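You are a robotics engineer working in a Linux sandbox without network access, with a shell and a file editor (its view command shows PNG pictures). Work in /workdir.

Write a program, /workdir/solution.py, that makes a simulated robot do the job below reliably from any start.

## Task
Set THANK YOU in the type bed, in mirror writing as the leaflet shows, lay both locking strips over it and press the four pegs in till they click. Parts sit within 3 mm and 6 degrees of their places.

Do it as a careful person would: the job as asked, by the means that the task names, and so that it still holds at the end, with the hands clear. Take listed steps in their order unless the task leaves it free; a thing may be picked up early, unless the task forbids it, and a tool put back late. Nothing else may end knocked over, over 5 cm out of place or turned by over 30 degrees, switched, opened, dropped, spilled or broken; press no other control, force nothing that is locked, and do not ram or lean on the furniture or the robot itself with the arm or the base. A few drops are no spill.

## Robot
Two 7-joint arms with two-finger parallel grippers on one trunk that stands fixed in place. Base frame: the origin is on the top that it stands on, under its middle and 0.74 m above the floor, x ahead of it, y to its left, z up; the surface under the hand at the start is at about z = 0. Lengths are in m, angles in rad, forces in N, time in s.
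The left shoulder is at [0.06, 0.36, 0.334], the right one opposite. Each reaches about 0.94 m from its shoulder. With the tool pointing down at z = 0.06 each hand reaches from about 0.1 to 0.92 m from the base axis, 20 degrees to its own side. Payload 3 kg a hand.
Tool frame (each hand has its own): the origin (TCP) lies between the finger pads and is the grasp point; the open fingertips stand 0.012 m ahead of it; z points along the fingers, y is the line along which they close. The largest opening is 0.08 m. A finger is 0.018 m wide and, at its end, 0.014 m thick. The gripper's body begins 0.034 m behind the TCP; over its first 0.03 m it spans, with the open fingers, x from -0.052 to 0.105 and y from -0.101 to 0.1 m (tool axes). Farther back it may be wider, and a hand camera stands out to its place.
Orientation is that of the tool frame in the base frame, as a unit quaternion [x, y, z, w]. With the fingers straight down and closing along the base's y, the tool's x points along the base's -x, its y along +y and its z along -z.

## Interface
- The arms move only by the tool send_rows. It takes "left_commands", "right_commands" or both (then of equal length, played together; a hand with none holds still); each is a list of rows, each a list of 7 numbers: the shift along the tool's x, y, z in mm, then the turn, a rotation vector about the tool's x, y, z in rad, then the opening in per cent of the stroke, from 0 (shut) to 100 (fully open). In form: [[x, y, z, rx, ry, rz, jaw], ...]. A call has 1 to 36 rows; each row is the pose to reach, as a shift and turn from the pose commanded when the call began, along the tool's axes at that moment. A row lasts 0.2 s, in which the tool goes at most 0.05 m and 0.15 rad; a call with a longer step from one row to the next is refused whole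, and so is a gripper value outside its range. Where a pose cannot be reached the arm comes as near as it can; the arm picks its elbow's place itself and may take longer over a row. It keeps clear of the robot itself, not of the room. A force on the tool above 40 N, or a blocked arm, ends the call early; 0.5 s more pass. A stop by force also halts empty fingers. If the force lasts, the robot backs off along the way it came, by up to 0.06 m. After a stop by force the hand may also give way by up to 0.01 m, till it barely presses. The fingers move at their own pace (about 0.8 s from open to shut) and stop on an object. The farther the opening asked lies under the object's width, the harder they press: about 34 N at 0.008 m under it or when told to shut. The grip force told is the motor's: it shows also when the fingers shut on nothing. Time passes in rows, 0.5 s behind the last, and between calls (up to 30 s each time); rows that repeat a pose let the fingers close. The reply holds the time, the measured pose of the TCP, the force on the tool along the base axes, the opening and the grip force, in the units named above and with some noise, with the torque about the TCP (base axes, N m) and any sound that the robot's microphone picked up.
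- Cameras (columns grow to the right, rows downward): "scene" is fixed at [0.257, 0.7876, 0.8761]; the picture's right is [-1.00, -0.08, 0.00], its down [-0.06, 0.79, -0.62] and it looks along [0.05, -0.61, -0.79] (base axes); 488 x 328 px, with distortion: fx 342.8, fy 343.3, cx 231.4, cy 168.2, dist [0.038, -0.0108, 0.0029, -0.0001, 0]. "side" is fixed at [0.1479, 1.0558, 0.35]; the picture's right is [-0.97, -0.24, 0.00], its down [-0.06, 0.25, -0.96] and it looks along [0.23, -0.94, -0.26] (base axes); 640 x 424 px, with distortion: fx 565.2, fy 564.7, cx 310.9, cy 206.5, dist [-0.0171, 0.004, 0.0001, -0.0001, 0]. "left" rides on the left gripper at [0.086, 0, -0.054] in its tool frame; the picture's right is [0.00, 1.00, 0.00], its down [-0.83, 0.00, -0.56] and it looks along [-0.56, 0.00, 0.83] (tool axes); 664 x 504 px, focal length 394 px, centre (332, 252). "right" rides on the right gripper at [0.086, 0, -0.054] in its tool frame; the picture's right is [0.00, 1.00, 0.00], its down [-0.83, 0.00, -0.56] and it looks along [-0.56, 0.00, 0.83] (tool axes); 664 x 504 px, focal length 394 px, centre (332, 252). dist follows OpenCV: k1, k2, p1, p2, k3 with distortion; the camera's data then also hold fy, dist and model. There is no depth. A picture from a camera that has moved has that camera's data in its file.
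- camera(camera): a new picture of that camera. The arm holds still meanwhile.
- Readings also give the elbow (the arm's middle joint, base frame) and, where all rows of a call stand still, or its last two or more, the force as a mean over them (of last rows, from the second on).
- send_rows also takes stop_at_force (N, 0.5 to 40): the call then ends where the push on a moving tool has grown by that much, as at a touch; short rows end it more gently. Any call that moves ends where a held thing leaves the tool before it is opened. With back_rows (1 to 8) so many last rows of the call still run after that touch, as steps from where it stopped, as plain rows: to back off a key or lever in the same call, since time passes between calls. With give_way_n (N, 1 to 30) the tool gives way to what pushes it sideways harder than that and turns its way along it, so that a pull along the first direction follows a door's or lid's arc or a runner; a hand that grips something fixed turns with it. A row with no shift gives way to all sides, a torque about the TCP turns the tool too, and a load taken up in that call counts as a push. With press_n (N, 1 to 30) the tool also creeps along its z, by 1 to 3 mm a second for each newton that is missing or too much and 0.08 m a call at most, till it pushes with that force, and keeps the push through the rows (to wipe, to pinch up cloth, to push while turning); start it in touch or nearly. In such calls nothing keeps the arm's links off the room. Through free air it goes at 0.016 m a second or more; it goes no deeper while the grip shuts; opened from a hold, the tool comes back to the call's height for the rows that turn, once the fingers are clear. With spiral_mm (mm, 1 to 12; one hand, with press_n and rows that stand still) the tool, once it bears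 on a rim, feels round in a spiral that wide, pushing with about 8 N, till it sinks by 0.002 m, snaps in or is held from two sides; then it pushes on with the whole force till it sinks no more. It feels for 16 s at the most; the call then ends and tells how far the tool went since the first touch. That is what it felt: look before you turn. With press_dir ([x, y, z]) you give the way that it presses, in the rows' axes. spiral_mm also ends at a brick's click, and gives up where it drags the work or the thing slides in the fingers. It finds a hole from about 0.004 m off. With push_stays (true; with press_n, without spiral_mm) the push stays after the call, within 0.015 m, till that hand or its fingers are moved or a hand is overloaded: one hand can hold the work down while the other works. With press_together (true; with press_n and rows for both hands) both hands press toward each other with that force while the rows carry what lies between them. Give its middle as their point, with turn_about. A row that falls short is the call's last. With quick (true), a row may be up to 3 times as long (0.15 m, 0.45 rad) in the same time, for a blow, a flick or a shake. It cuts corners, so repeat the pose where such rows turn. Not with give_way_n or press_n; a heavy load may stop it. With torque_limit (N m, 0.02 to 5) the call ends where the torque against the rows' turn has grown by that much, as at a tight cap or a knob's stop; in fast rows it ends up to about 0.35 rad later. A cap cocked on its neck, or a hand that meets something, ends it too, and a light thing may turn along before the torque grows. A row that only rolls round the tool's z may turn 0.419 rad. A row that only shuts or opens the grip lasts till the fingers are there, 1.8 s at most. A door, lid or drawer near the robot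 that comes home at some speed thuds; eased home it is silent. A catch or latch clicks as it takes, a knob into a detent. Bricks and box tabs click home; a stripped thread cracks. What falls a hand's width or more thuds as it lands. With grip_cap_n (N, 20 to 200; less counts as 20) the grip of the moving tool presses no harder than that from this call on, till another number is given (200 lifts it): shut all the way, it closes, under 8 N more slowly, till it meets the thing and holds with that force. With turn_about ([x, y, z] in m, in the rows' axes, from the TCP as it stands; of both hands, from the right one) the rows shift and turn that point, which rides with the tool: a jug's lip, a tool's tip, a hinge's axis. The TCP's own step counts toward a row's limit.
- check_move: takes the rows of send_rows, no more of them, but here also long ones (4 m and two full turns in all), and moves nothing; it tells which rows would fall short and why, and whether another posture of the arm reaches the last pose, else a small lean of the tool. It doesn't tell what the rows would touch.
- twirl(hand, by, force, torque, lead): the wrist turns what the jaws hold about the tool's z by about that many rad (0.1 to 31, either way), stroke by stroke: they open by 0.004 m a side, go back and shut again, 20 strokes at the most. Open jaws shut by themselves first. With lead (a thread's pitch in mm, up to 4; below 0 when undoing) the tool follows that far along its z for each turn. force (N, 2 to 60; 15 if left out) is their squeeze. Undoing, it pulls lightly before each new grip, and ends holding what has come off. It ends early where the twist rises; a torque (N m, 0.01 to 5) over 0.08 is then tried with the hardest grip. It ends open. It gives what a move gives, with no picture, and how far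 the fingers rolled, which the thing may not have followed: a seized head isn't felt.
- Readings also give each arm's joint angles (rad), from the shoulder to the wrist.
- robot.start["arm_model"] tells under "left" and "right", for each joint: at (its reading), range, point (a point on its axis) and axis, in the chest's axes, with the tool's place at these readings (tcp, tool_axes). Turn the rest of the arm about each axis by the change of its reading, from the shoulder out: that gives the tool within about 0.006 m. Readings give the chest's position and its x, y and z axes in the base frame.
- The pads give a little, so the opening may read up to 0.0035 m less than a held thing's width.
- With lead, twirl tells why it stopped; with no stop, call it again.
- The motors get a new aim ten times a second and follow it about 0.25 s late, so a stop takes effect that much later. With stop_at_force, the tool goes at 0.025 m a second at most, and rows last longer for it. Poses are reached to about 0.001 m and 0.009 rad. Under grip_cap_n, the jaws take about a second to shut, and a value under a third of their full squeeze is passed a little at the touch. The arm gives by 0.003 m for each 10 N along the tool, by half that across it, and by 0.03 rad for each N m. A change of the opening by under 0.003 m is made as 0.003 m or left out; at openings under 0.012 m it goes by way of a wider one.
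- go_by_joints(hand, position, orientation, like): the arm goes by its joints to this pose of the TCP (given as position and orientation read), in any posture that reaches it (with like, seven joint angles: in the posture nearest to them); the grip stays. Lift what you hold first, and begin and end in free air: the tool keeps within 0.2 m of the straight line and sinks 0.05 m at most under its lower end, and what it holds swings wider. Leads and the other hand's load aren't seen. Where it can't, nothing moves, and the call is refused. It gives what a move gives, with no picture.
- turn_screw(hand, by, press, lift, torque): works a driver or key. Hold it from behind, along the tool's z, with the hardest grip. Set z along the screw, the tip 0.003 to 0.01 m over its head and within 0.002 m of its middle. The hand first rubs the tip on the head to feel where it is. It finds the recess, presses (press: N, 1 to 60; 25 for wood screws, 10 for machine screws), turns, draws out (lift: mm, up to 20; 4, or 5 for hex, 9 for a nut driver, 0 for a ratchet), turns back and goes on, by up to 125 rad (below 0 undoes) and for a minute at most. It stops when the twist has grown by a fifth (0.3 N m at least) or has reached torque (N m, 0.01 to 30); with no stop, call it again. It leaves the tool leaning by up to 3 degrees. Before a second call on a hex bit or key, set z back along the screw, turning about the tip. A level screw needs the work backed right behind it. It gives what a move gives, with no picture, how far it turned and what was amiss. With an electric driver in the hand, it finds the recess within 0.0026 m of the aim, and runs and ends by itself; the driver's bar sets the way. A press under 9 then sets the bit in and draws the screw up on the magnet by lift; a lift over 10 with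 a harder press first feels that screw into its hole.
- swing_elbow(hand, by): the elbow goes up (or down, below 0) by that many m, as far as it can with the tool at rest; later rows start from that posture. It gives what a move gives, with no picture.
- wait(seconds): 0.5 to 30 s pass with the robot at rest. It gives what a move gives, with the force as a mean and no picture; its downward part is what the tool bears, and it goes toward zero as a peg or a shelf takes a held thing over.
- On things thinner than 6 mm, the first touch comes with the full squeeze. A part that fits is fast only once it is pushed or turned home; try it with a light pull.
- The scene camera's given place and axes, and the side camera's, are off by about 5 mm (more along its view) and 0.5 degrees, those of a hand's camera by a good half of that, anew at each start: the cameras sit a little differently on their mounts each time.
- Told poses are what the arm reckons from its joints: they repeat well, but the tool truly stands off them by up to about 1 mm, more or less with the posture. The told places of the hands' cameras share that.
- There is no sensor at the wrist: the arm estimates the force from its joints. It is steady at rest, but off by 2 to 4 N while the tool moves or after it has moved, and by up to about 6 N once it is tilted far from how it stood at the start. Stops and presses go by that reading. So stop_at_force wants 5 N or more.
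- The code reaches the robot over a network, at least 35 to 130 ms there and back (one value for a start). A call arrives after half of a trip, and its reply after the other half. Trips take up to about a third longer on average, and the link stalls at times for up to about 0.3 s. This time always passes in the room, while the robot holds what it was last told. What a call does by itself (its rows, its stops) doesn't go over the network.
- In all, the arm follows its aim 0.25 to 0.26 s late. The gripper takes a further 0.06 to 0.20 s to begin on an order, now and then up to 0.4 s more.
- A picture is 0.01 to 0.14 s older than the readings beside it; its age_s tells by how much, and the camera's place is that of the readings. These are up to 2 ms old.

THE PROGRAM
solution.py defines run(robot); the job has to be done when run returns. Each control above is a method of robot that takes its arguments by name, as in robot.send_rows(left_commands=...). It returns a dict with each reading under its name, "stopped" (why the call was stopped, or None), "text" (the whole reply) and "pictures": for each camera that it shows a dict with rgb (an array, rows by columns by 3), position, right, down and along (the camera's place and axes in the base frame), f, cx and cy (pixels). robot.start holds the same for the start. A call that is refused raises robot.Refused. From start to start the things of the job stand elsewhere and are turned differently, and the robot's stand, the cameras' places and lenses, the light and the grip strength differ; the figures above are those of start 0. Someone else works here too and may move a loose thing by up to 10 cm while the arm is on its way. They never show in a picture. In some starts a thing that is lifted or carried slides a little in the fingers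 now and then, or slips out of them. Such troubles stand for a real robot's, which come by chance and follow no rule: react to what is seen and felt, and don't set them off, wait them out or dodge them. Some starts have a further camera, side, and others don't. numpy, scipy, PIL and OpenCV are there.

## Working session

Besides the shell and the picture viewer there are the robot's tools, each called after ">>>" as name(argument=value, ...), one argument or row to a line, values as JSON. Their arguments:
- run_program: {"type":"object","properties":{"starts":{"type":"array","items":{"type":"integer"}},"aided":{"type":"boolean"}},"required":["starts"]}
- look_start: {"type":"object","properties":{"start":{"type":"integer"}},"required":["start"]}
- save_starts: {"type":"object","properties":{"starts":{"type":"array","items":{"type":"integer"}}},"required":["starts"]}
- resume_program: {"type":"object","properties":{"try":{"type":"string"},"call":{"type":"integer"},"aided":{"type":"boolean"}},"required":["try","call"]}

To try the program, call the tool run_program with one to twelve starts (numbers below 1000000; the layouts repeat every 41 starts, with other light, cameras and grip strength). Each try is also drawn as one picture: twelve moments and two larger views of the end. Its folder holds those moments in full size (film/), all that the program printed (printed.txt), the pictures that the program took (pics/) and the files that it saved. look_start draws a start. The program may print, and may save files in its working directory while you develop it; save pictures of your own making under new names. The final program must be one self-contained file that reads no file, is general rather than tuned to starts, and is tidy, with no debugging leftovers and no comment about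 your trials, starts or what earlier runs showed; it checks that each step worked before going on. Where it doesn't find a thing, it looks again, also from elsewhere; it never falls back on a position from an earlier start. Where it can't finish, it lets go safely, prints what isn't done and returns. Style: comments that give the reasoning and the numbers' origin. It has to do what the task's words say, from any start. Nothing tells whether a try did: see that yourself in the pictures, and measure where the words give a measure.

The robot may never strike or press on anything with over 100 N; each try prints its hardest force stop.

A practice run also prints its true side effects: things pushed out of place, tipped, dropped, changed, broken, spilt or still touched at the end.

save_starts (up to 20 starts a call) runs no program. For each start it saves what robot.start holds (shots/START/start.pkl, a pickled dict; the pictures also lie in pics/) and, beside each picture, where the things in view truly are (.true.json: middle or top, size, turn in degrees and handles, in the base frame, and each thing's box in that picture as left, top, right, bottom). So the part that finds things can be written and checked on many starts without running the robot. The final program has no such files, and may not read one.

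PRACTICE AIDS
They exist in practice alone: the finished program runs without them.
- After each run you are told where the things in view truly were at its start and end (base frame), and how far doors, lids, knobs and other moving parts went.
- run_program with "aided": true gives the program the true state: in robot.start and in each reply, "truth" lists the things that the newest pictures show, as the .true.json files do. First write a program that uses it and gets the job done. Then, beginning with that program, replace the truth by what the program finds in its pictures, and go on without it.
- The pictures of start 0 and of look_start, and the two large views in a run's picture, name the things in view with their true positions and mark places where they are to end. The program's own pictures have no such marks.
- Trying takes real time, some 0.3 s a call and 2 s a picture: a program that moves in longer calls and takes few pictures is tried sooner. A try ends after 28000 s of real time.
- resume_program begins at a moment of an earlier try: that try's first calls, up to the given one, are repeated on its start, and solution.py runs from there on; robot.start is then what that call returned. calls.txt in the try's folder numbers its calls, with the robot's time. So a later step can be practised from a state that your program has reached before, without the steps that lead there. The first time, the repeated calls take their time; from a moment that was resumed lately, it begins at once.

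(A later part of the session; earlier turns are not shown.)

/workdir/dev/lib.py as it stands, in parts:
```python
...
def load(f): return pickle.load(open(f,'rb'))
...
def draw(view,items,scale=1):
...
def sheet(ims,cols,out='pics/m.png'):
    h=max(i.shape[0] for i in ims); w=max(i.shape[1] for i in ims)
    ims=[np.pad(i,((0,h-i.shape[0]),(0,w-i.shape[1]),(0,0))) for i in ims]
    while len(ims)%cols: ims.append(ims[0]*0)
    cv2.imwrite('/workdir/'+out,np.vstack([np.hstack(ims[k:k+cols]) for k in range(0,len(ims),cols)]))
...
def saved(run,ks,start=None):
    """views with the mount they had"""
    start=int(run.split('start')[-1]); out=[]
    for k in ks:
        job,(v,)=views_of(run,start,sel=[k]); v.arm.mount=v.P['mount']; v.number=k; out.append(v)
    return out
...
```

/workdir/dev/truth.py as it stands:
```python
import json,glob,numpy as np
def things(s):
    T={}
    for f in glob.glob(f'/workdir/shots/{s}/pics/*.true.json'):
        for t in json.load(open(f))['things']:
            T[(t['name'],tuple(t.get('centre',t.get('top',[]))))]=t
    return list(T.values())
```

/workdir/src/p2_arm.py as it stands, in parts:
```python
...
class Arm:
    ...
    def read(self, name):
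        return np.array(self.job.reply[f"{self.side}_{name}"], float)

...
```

```bash
cd /workdir; awk '/#627 bring/,/#727/' runs/020_start38/log.txt | cut -c1-260 | head -90
```

```text
#627 bring  peg <[ 60. -29.  34.] [-0.  0.  0.]>
  #627 pick  peg<[ 434.9 -109.9   12. ] [-179.    0. -180.]> <[ 60. -29.  34.] [-0.  0.  0.]>
    #627 picking 
      -> (right, Grasp(bottom w8 <[  0.    0.  -14.5] [150.   0.   0.]>)) 0.0s
    #628 t939.5 go_by_joints right {} [ 331.1 -549.4  420.1] F [-1.7  2.2 -1. ] w18.5  
    #628 park left array
    #634 measure  view92 peg<[ 434.9 -109.9   12. ] [-179.    0. -180.]>
    #634 picking 
      -> (right, Grasp(bottom w8 <[  0.    0.  -14.5] [150.   0.   0.]>)) 0.0s
    #637 t954.5 send_rows right {'stop_at_force': 10} [ 435.  -110.8   27.3] F [-1.3  0.   0.4] w18.5  
    #640 grip right peg<[ 434.9 -109.9   12. ] [-179.    0. -180.]> Grasp(bottom w8 <[  0.    0.  -14.5] [150.   0.   0.]>) <[-0.3  0.4 14.8] [-150.1   -0.1   -0.1]>
      -> True 
    -> right 
  #642 hand_over  right <[ 60. -29.  34.] [-0.  0.  0.]>
    #642 meeting  right
      -> (<[420.   0. 110.] [ 90.   0. 135.]>, Grasp(upper w18 <[ 4.3 -2.5 10.5] [-30.   0. -90.]>)) 0.0s
    #645 t965.6 go_by_joints left {} [330.8 548.9 419.4] F [-1.  -1.  -0.2] w24.5  
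    fit (view93) brass moved [-0.5 -0.4  1.4] [ 0.1 -0.3 -0. ] 1.00 21
    #650 t973.4 send_rows left {'stop_at_force': 10} [419.3  43.8 118.4] F [ 1.2  1.2 -0.5] w32.4  
    fit (view93, view94) brass moved [-0.1 -0.8 -0.2] [-0.1  0.1 -0. ] 0.90 40
    #652 t975.6 send_rows left {'stop_at_force': 10} [420.1  21.2  97.7] F [ 0.1  0.4 -0.9] w32.4  
    #652 grip left peg<[ 434.9 -109.9   12. ] [-179.    0. -180.]> Grasp(upper w18 <[ 4.3 -2.5 10.5] [-30.   0. -90.]>) <[-10.5  -0.2   5.2] [ 0.2 30.1 90. ]>
      -> True 
    -> left 
  #655 put_down  left <[ 60. -29.  34.] [-0.  0.  0.]>
    #655 resting  left
      -> <[431.8   9.6   8.7] [ -0.2 -30.  -90. ]> 0.0s
    #655 park right array
    fit (view95) brass moved [-0.4 -0.2 -0.4] [ 0.9  1.4 -0. ] 0.55 22
    fit (view95) brass moved [-1.5 -0.3 -1.3] [ 2.7  4.7 -0. ] 0.39 23
       in hand off grasp [ 0.3 -0.2  0.3 -0.   1.6 -0. ]
    #662 t992.0 send_rows left {'stop_at_force': 8} [421.3  10.3  19.6] F [ 0.5 -0.5  0.6] w16.4  
    #663 t993.8 send_rows left {'stop_at_force': 6} [422.2  10.   13.8] F [ 0.8 -0.5 -0.1] w16.4  
  #665 pick  peg<[431.8   9.6   8.7] [ -0.2 -30.  -90. ]> <[ 60. -29.  34.] [-0.  0.  0.]>
    #665 picking 
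      -> (left, Grasp(lower w8 <[  4.3  -2.5 -11. ] [150.   0.  90.]>)) 0.0s
    #669 measure  view96 peg<[431.8   9.6   8.7] [ -0.2 -30.  -90. ]>
    #669 picking 
      -> (left, Grasp(lower w8 <[ -5.   0. -11.] [-0.  0. 90.]>)) 0.0s
    #672 t1006.9 send_rows left {'stop_at_force': 10} [440.3  12.7  15.1] F [ 0.4 -0.3  0.4] w19.4  
    #675 grip left peg<[429.3  13.    9. ] [178.9   0.   90. ]> Grasp(lower w8 <[ -5.   0. -11.] [-0.  0. 90.]>) <[-10.1   0.    5.1] [ -0.1   0.2 -89.7]>
      -> True 
    -> left 
  #677 hand_over  left <[ 60. -29.  34.] [-0.  0.  0.]>
    #677 meeting  left
      -> (<[420.   0. 110.] [-90.   0. 135.]>, Grasp(top w18 <[ 0.   0.  14.5] [ 180.    0. -180.]>)) 0.0s
    #680 t1021.6 go_by_joints right {} [ 330.9 -548.2  419.5] F [ 0.1  0.6 -0.8] w18.8  
    fit (view97) brass moved [0. 0. 0.] [-0.  0.  0.] 0.00 8
    #684 t1028.7 send_rows right {'stop_at_force': 10} [419.9 -42.9 144.9] F [-1.9 -0.7  0. ] w32.8  
    fit (view97, view98) brass moved [-0.1  0.5 -1.1] [-0.1  0.6 -0. ] 0.00 19
    #686 t1030.9 send_rows right {'stop_at_force': 10} [420.5 -21.2 123. ] F [-2.2 -0.4  1. ] w32.8  
    #686 grip right peg<[429.3  13.    9. ] [178.9   0.   90. ]> Grasp(top w18 <[ 0.   0.  14.5] [ 180.    0. -180.]>) <[-0.5  0.1 14. ] [ 179.9   -0.5 -179.9]>
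      -> False 
    !! Setback the right hand missed a peg in the other
  #689 hand_over  left <[ 60. -29.  34.] [-0.  0.  0.]>
    #689 meeting  left
      -> (<[420.   0. 110.] [-90.   0. 135.]>, Grasp(top w18 <[ 0.   0.  14.5] [ 180.    0. -180.]>)) 0.0s
    fit (view99) brass moved [0. 0. 0.] [0. 0. 0.] 0.00 10
    #695 t1039.8 send_rows right {'stop_at_force': 10} [419.8 -42.7 146.2] F [-1.6 -1.5  2.9] w33.0  
    fit (view99, view100) brass moved [-1.2  1.2 -0.8] [-0.  1.  0.] 0.00 23
    #697 t1042.0 send_rows right {'stop_at_force': 10} [420.  -21.6 123.9] F [-2.4 -0.2  2. ] w33.0  
    #697 grip right peg<[429.3  13.    9. ] [178.9   0.   90. ]> Grasp(top w18 <[ 0.   0.  14.5] [ 180.    0. -180.]>) <[-0.7 -0.2 14.2] [-179.7   -0.1 -179.8]>
      -> False 
    !! Setback the right hand missed a peg in the other
  #700 hand_over  left <[ 60. -29.  34.] [-0.  0.  0.]>
    #700 meeting  left
      -> (<[420.   0. 110.] [-90.   0. 135.]>, Grasp(top w18 <[ 0.   0.  14.5] [ 180.    0. -180.]>)) 0.0s
    fit (view101) brass moved [0. 0. 0.] [0. 0. 0.] 0.00 9
    #706 t1050.9 send_rows right {'stop_at_force': 10} [420.5 -42.1 144.9] F [-2.1 -0.3  0.6] w33.0  
    fit (view101, view102) brass moved [-0.5  0.3 -1. ] [-0.1  0.   0. ] 0.42 19
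    #708 t1053.0 send_rows right {'stop_at_force': 10} [419.4 -21.2 124.8] F [-2.5 -1.9  1.4] w33.0  
    #708 grip right peg<[429.3  13.    9. ] [178.9   0.   90. ]> Grasp(top w18 <[ 0.   0.  14.5] [ 180.    0. -180.]>) <[ 0.4 -0.7 15.1] [ 180.     0.2 -180. ]>
      -> False 
    !! Setback the right hand missed a peg in the other
  #711 hand_over  left <[ 60. -29.  34.] [-0.  0.  0.]>
    #711 meeting  left
      -> (<[420.   0. 110.] [-90.   0. 135.]>, Grasp(top w18 <[ 0.   0.  14.5] [ 180.    0. -180.]>)) 0.0s
    fit (view103) brass moved [0. 0. 0.] [0. 0. 0.] 0.00 9
    #717 t1061.9 send_rows right {'stop_at_force': 10} [419.9 -42.5 144.9] F [-2.4 -0.1  0.8] w33.0  
    fit (view103, view104) brass moved [-0.   0.4 -1.2] [ 0.   0.3 -0. ] 0.00 18
    #719 t1064.1 send_rows right {'stop_at_force': 10} [420.8 -21.1 124. ] F [-2.3 -1.6  1.6] w33.0  
    #719 grip right peg<[429.3  13.    9. ] [178.9   0.   90. ]> Grasp(top w18 <[ 0.   0.  14.5] [ 180.    0. -180.]>) <[-0.1  0.7 14.4] [-179.9    0.1 -180. ]>
      -> False 
    !! Setback the right hand missed a peg in the other
  #722 hand_over  left <[ 60. -29.  34.] [-0.  0.  0.]>
    #722 meeting  left
      -> (<[420.   0. 110.] [-90.   0. 135.]>, Grasp(top w18 <[ 0.   0.  14.5] [ 180.    0. -180.]>)) 0.0s
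    fit (view105) brass moved [0. 0. 0.] [0. 0. 0.] 0.00 9
    #728 t1073.0 send_rows right {'stop_at_force': 10} [419.6 -41.9 144.5] F [-2.  -0.4  0.5] w33.0  
    fit (view105, view106) brass moved [-0.8  0.  -1.4] [0.2 0.2 0. ] 0.35 20
```

```bash
cd /workdir; cat > /tmp/a.py <<'E'
exec(open('dev/lib.py').read())
V=saved('runs/020_start38',[96,97,98,94])+saved('runs/020_start19',[52,57])
ims=[draw(v,[]) for v in V]
sheet(ims,3)
E
python /tmp/a.py
```

```text
(no output)
```

View /workdir/pics/m.png

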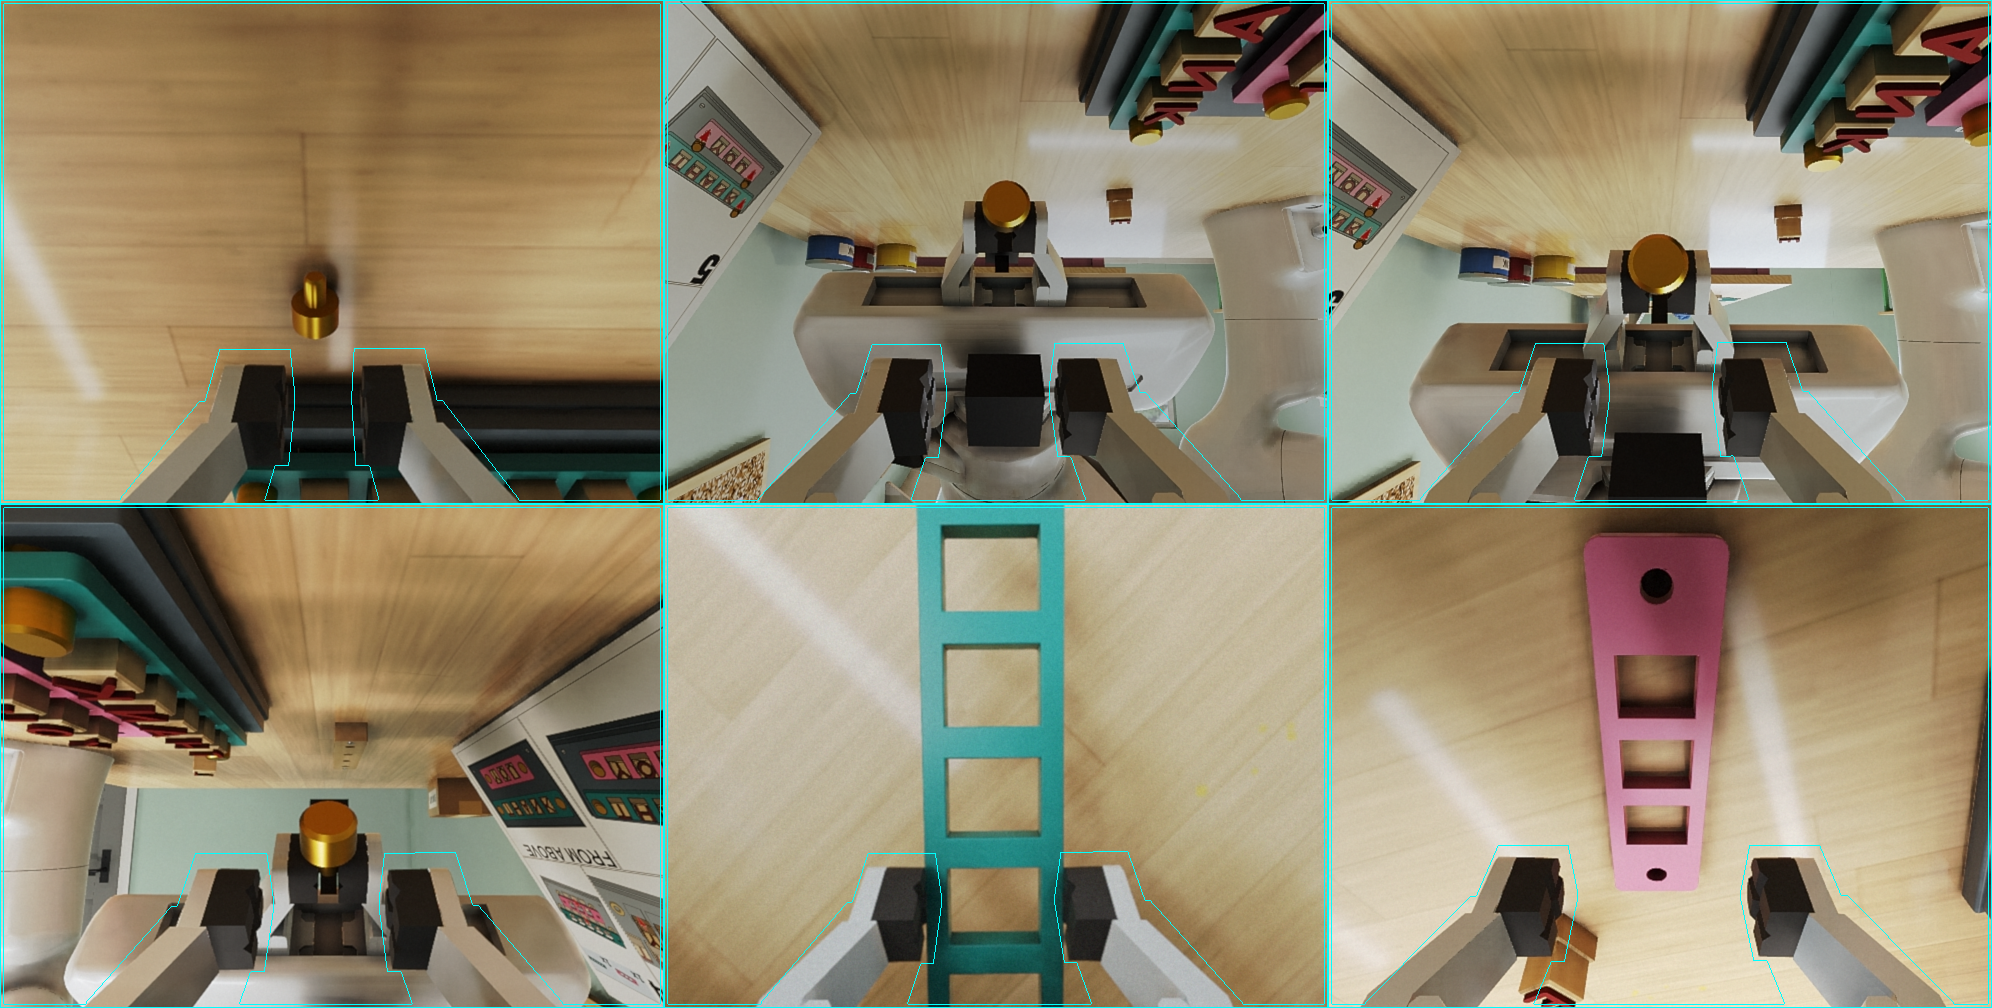

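```bash
cd /workdir; ls shots/22/pics; cat > /tmp/a.py <<'E'
exec(open('dev/lib.py').read())
ims=[]
for s in (22,24,7,39):
    S=load(f'shots/{s}/start.pkl')
    for c in ('left','right'): ims.append(np.ascontiguousarray(S['pictures'][c]['rgb'][...,::-1]))
    ims.append(cv2.resize(S['pictures']['scene']['rgb'][...,::-1],(664,446),interpolation=cv2.INTER_CUBIC))
sheet(ims,3)
E
python /tmp/a.py
```

```text
000_left.json
000_left.png
000_left.true.json
000_right.json
000_right.png
000_right.true.json
000_scene.json
000_scene.png
000_scene.true.json
000_side.json
000_side.png
000_side.true.json
```

View /workdir/pics/m.png

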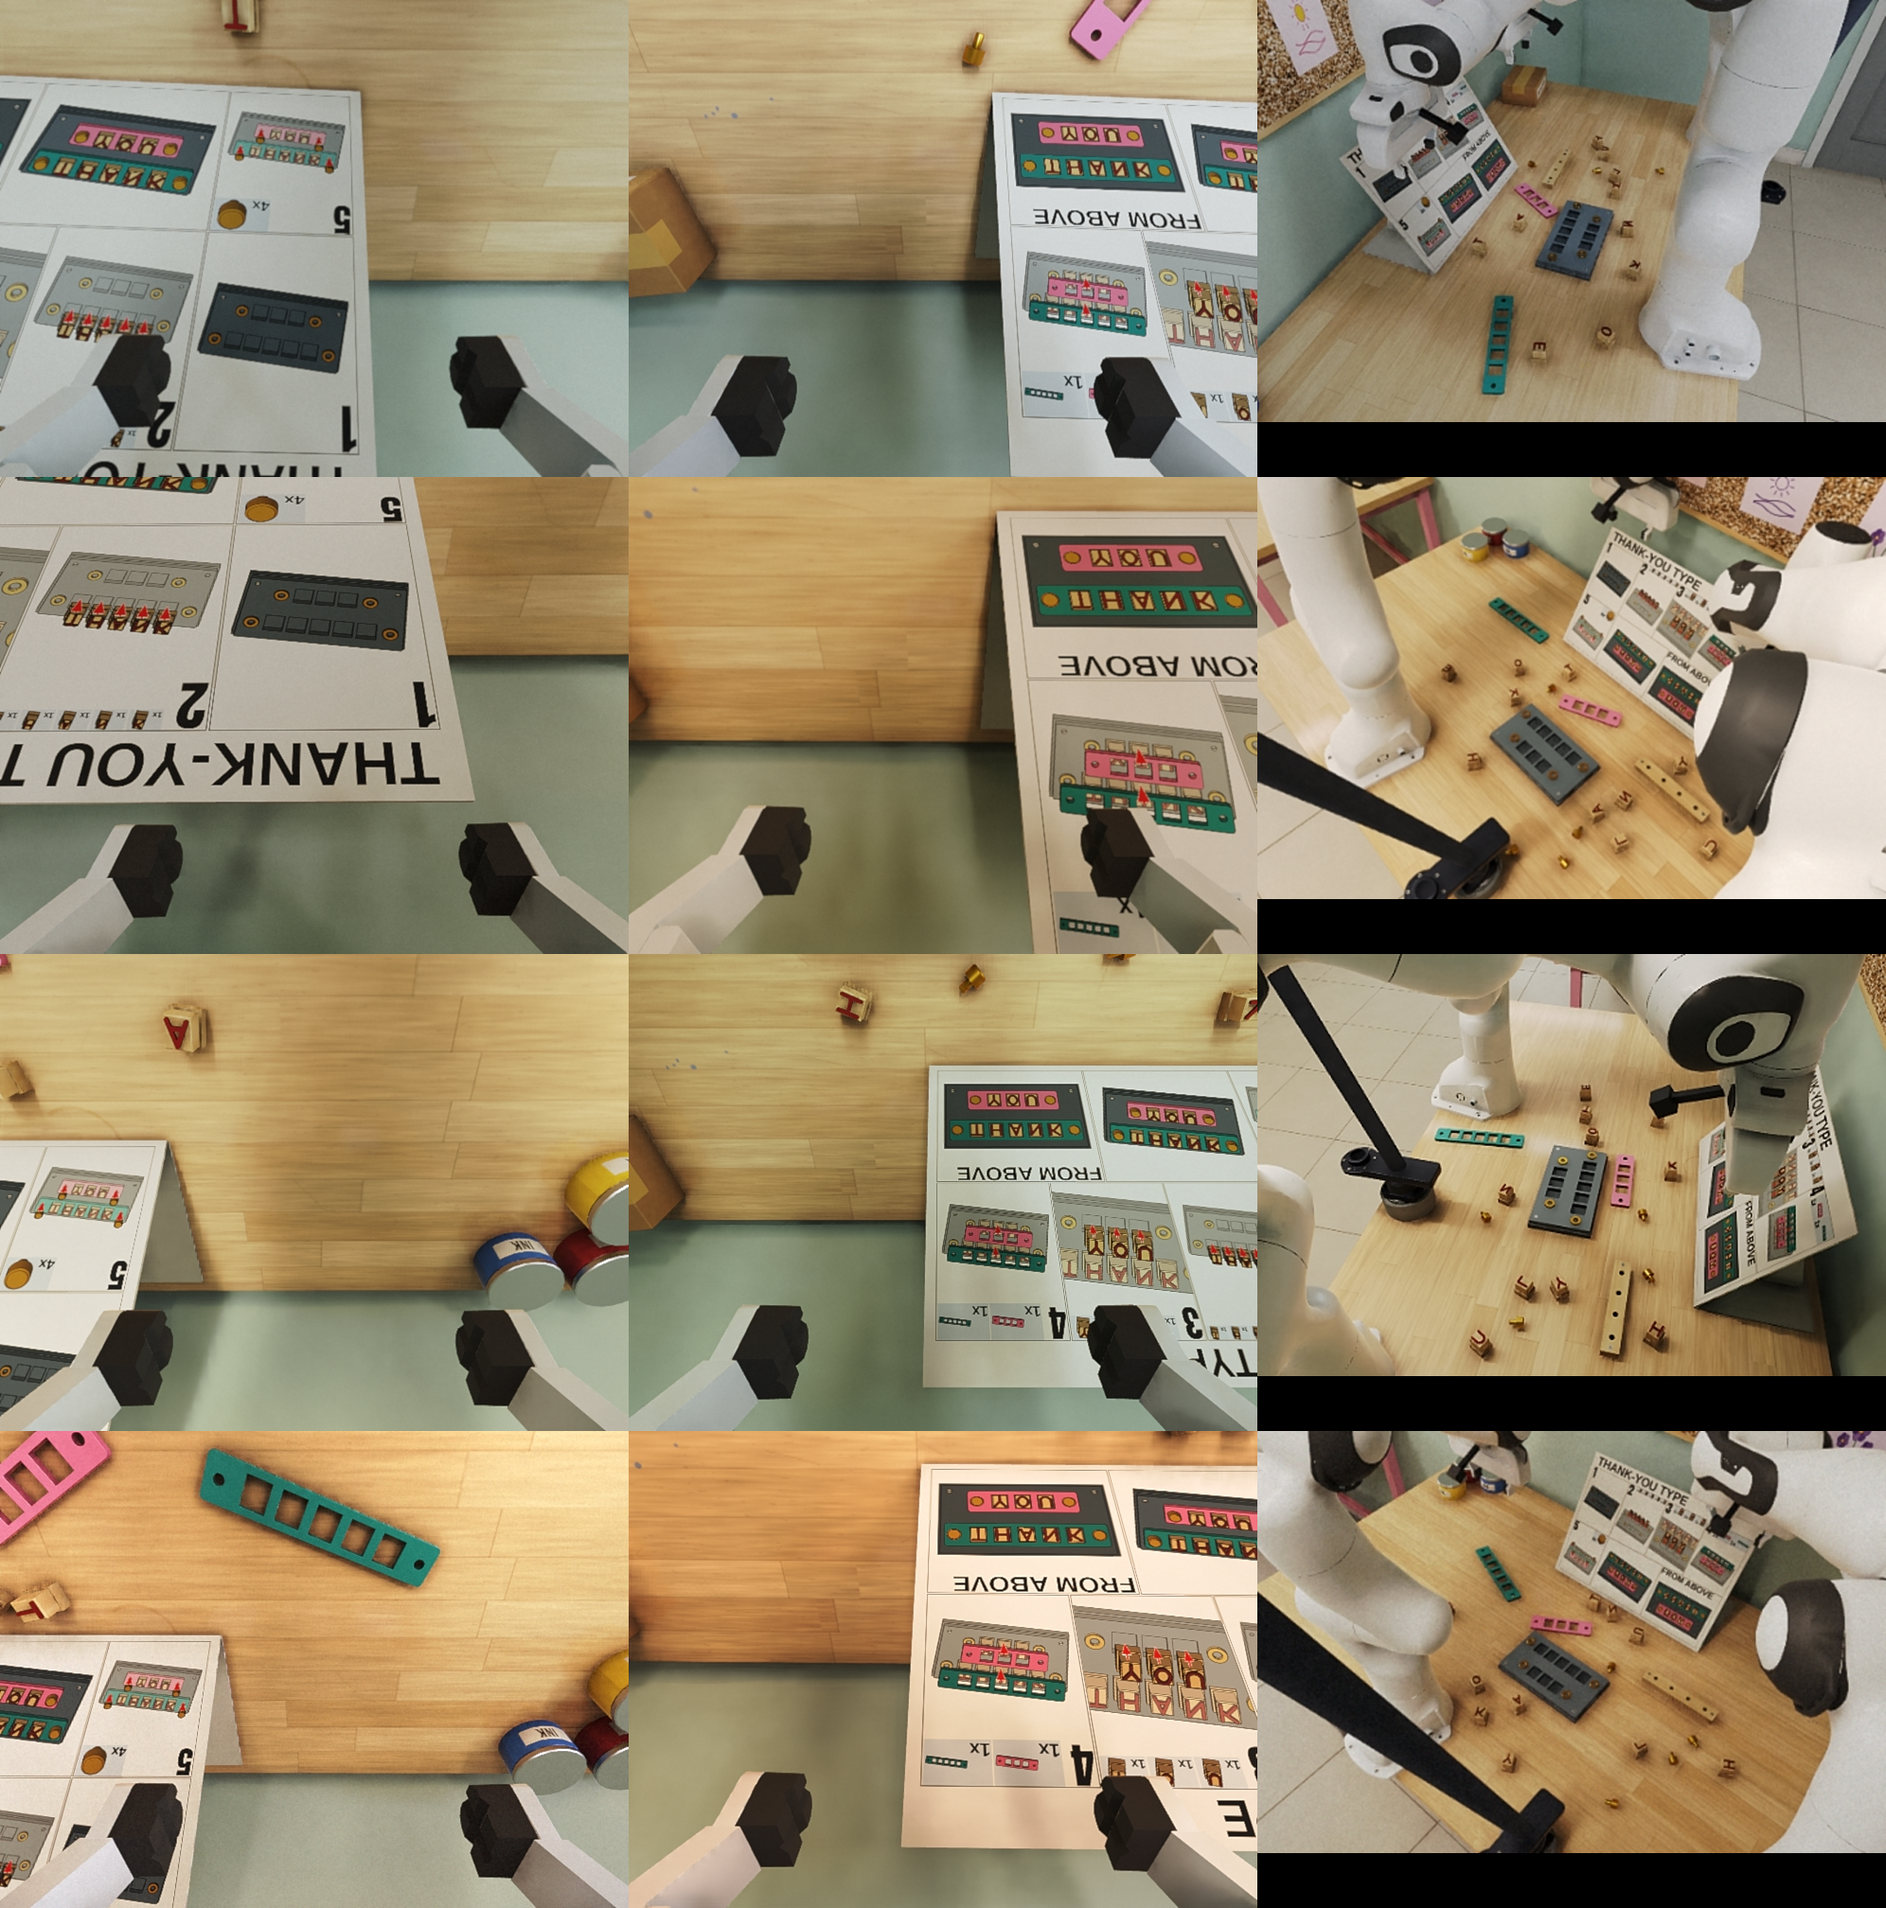

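```bash
cd /workdir; awk '/#174 bring/,/#260/' runs/020_start1/log.txt | cut -c1-230 | head -40; awk '/#93 bring/,/#150/' runs/020_start38/log.txt | cut -c1-230 | head -40; python - <<'E'
exec(open('dev/truth.py').read())
for s,n in ((1,'letter k block'),(38,'letter h block')):
    print([t for t in things(s) if t['name']==n][:1])
E
```

```text
#174 bring  K <[-60.  29.  12.] [-0.  0.  0.]>
  #174 search  K None
    #182 t275.4 go_by_joints right {} [183.5 -72.5 284.6] F [ 0.1 -2.9  1.1] w31.4  
    #186 t280.5 go_by_joints left {} [327.9 550.1 420. ] F [ 0.9 -0.9  2.8] w31.4  
    #186 park right array
    #194 examine  K view36 [653.4 205.3]
      #195 t295.6 go_by_joints left {} [183.5  71.5 282.8] F [ 1.1 -1.3 -1. ] w31.4  
      search_pose (36, 37, 38, 39, 40) K [653.4 205.3] None 1.1s
    #216 examine  K view42 [373.3  17.3]
      search_pose (42, 43) K [373.3  17.3] Fit(<[215.6 447.6  -0.7] [-11.5  -8.2  -1.4]> 0.92 156) 0.6s
      -> <[215.6 447.6  -0.7] [-11.5  -8.2  -1.4]> 
    -> K<[215.6 447.6  -0.7] [-11.5  -8.2  -1.4]> 
  #219 pick  K<[215.6 447.6  -0.7] [-11.5  -8.2  -1.4]> <[-60.  29.  12.] [-0.  0.  0.]>
    #219 picking 
      -> (left, Grasp(top w20 <[ 0.   0.  32.9] [  90.    0. -150.]>)) 0.1s
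    #222 measure  view44 K<[215.6 447.6  -0.7] [-11.5  -8.2  -1.4]>
    #222 picking 
      -> (left, Grasp(top w20 <[ 0.   0.  32.9] [  90.    0. -150.]>)) 0.1s
    #225 t341.9 send_rows left {'stop_at_force': 10} [215.  452.2  32.1] F [-0.3 -0.9  0.9] w31.4  
    #226 grip left K<[215.6 447.6  -0.7] [-11.5  -8.2  -1.4]> Grasp(top w20 <[ 0.   0.  32.9] [  90.    0. -150.]>) <[-16.7   0.2  28.7] [  89.8  -30.2 -179.9]>
      -> False 
    !! Lost block K was missed
  #229 search  K [0.2 0.5 0. ]
    #232 examine  K view45 [420.1 225. ]
      -> <[199.4 511.7   0. ] [-10.8   0.    0. ]> 
    -> K<[199.4 511.7   0. ] [-10.8   0.    0. ]> 
  #235 pick  K<[199.4 511.7   0. ] [-10.8   0.    0. ]> <[-60.  29.  12.] [-0.  0.  0.]>
    #235 picking 
      -> (left, Grasp(top w20 <[ 0.   0.  32.7] [-90.   0. 155.]>)) 0.1s
    #239 measure  view47 K<[199.4 511.7   0. ] [-10.8   0.    0. ]>
    #239 picking 
      -> (left, Grasp(top w20 <[ 0.   0.  32.7] [-90.   0. 155.]>)) 0.1s
    #242 t367.9 send_rows left {'stop_at_force': 10} [198.2 513.5  33.9] F [-0.3 -0.7 -0.5] w30.9  
    #244 grip left K<[199.  512.5   0. ] [-10.8   0.    0. ]> Grasp(top w20 <[ 0.   0.  32.7] [-90.   0. 155.]>) <[13.6 -0.3 29.9] [-89.9 -24.7 180. ]>
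      -> True 
    -> left 
  #246 put_down  left <[-60.  29.  12.] [-0.  0.  0.]>
    #246 resting  left
      -> <[127.1 140.7   0. ] [179.9   0.    0. ]> 2.0s
    fit (view48) red moved [ 0.1 -0.  -0.5] [0.1 0.  0. ] 0.85 47
#93 bring  H <[30. 29. 12.] [-0.  0.  0.]>
  #93 search  H None
    #94 t145.0 go_by_joints right {} [ 329.7 -548.8  417.4] F [-1.3  1.   0.6] w80.0  
    #97 examine  H view21 [379.9   7.4]
      search_pose (21, 22) H [379.9   7.4] Fit(<[ 214.2 -328.4   46.7] [-72.  -12.1 101.3]> 0.69 13) 0.5s
      -> <[ 214.2 -328.4   46.7] [-72.  -12.1 101.3]> 
    -> H<[ 214.2 -328.4   46.7] [-72.  -12.1 101.3]> 
  #100 pick  H<[ 214.2 -328.4   46.7] [-72.  -12.1 101.3]> <[30. 29. 12.] [-0.  0.  0.]>
    #100 picking 
      -> (left, Grasp(skew w47 <[-12.6  -0.6  16.4] [31.1 58.7 56.2]>)) 0.1s
    #100 park right array
    #106 measure  view23 H<[ 214.2 -328.4   46.7] [-72.  -12.1 101.3]>
    #106 picking 
      -> (left, Grasp(skew w47 <[-12.6  -0.6  16.4] [31.1 58.7 56.2]>)) 0.1s
    #109 t164.1 send_rows left {'stop_at_force': 10} [ 221.4 -345.    56.6] F [ 0.5 -0.4 -1.4] w57.3  
    #112 grip left H<[ 214.2 -328.4   46.7] [-72.  -12.1 101.3]> Grasp(skew w47 <[-12.6  -0.6  16.4] [31.1 58.7 56.2]>) <[  9.1 -17.5   8. ] [-63.8   1.2 -73.5]>
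      -> False 
    !! Lost block H was missed
  #115 search  H [ 0.2 -0.3  0.1]
    #116 t173.2 go_by_joints right {} [-128.4 -631.   249.4] F [-1.4  1.  -0.2] w80.0  
    #116 park left array
    #124 examine  H view24 [232.6 166.3]
      #125 t192.3 go_by_joints right {} [ 297.1 -338.9  205. ] F [-0.4  1.5  0.3] w80.0  
      -> <[ 206.1 -412.8    0. ] [-121.4    0.     0. ]> 
    -> H<[ 206.1 -412.8    0. ] [-121.4    0.     0. ]> 
  #128 pick  H<[ 206.1 -412.8    0. ] [-121.4    0.     0. ]> <[30. 29. 12.] [-0.  0.  0.]>
    #128 picking 
      -> (right, Grasp(top w20 <[ 0.   0.  32.9] [  90.    0. -138.]>)) 0.1s
    #131 measure  view26 H<[ 206.1 -412.8    0. ] [-121.4    0.     0. ]>
    #131 picking 
      -> (right, Grasp(top w20 <[ 0.   0.  32.9] [  90.    0. -138.]>)) 0.1s
    #134 t200.5 send_rows right {'stop_at_force': 10} [ 206.6 -413.3   33.7] F [-0.6  0.7  0.4] w31.5  
    #135 grip right H<[ 206.7 -413.3    0. ] [-121.1    0.     0. ]> Grasp(top w20 <[ 0.   0.  32.9] [  90.    0. -138.]>) <[-21.8   0.1  24.7] [  90.2  -41.9 -179.8]>
      -> True 
    -> right 
  #137 put_down  right <[30. 29. 12.] [-0.  0.  0.]>
    #137 resting  right
      -> <[ 269.9 -379.8    0. ] [-135.2    0.     0. ]> 0.3s
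    fit (view27) red moved [ 0.1  0.9 -0.3] [-0.7 -0.6  0. ] 0.97 60
    fit (view27) red moved [0.8 0.2 1.5] [-1.4 -0.6  0. ] 0.34 58
[{'name': 'letter k block', 'centre': [0.216, 0.454, 0.019], 'size': [0.024, 0.028, 0.037], 'yaw': -12.0, 'tilt': 0, 'foot_top_z': [0.0, 0.037]}]
[{'name': 'letter h block', 'centre': [0.224, -0.364, 0.019], 'size': [0.024, 0.028, 0.037], 'yaw': -118.0, 'tilt': 0, 'foot_top_z': [0.0, 0.037]}]
```

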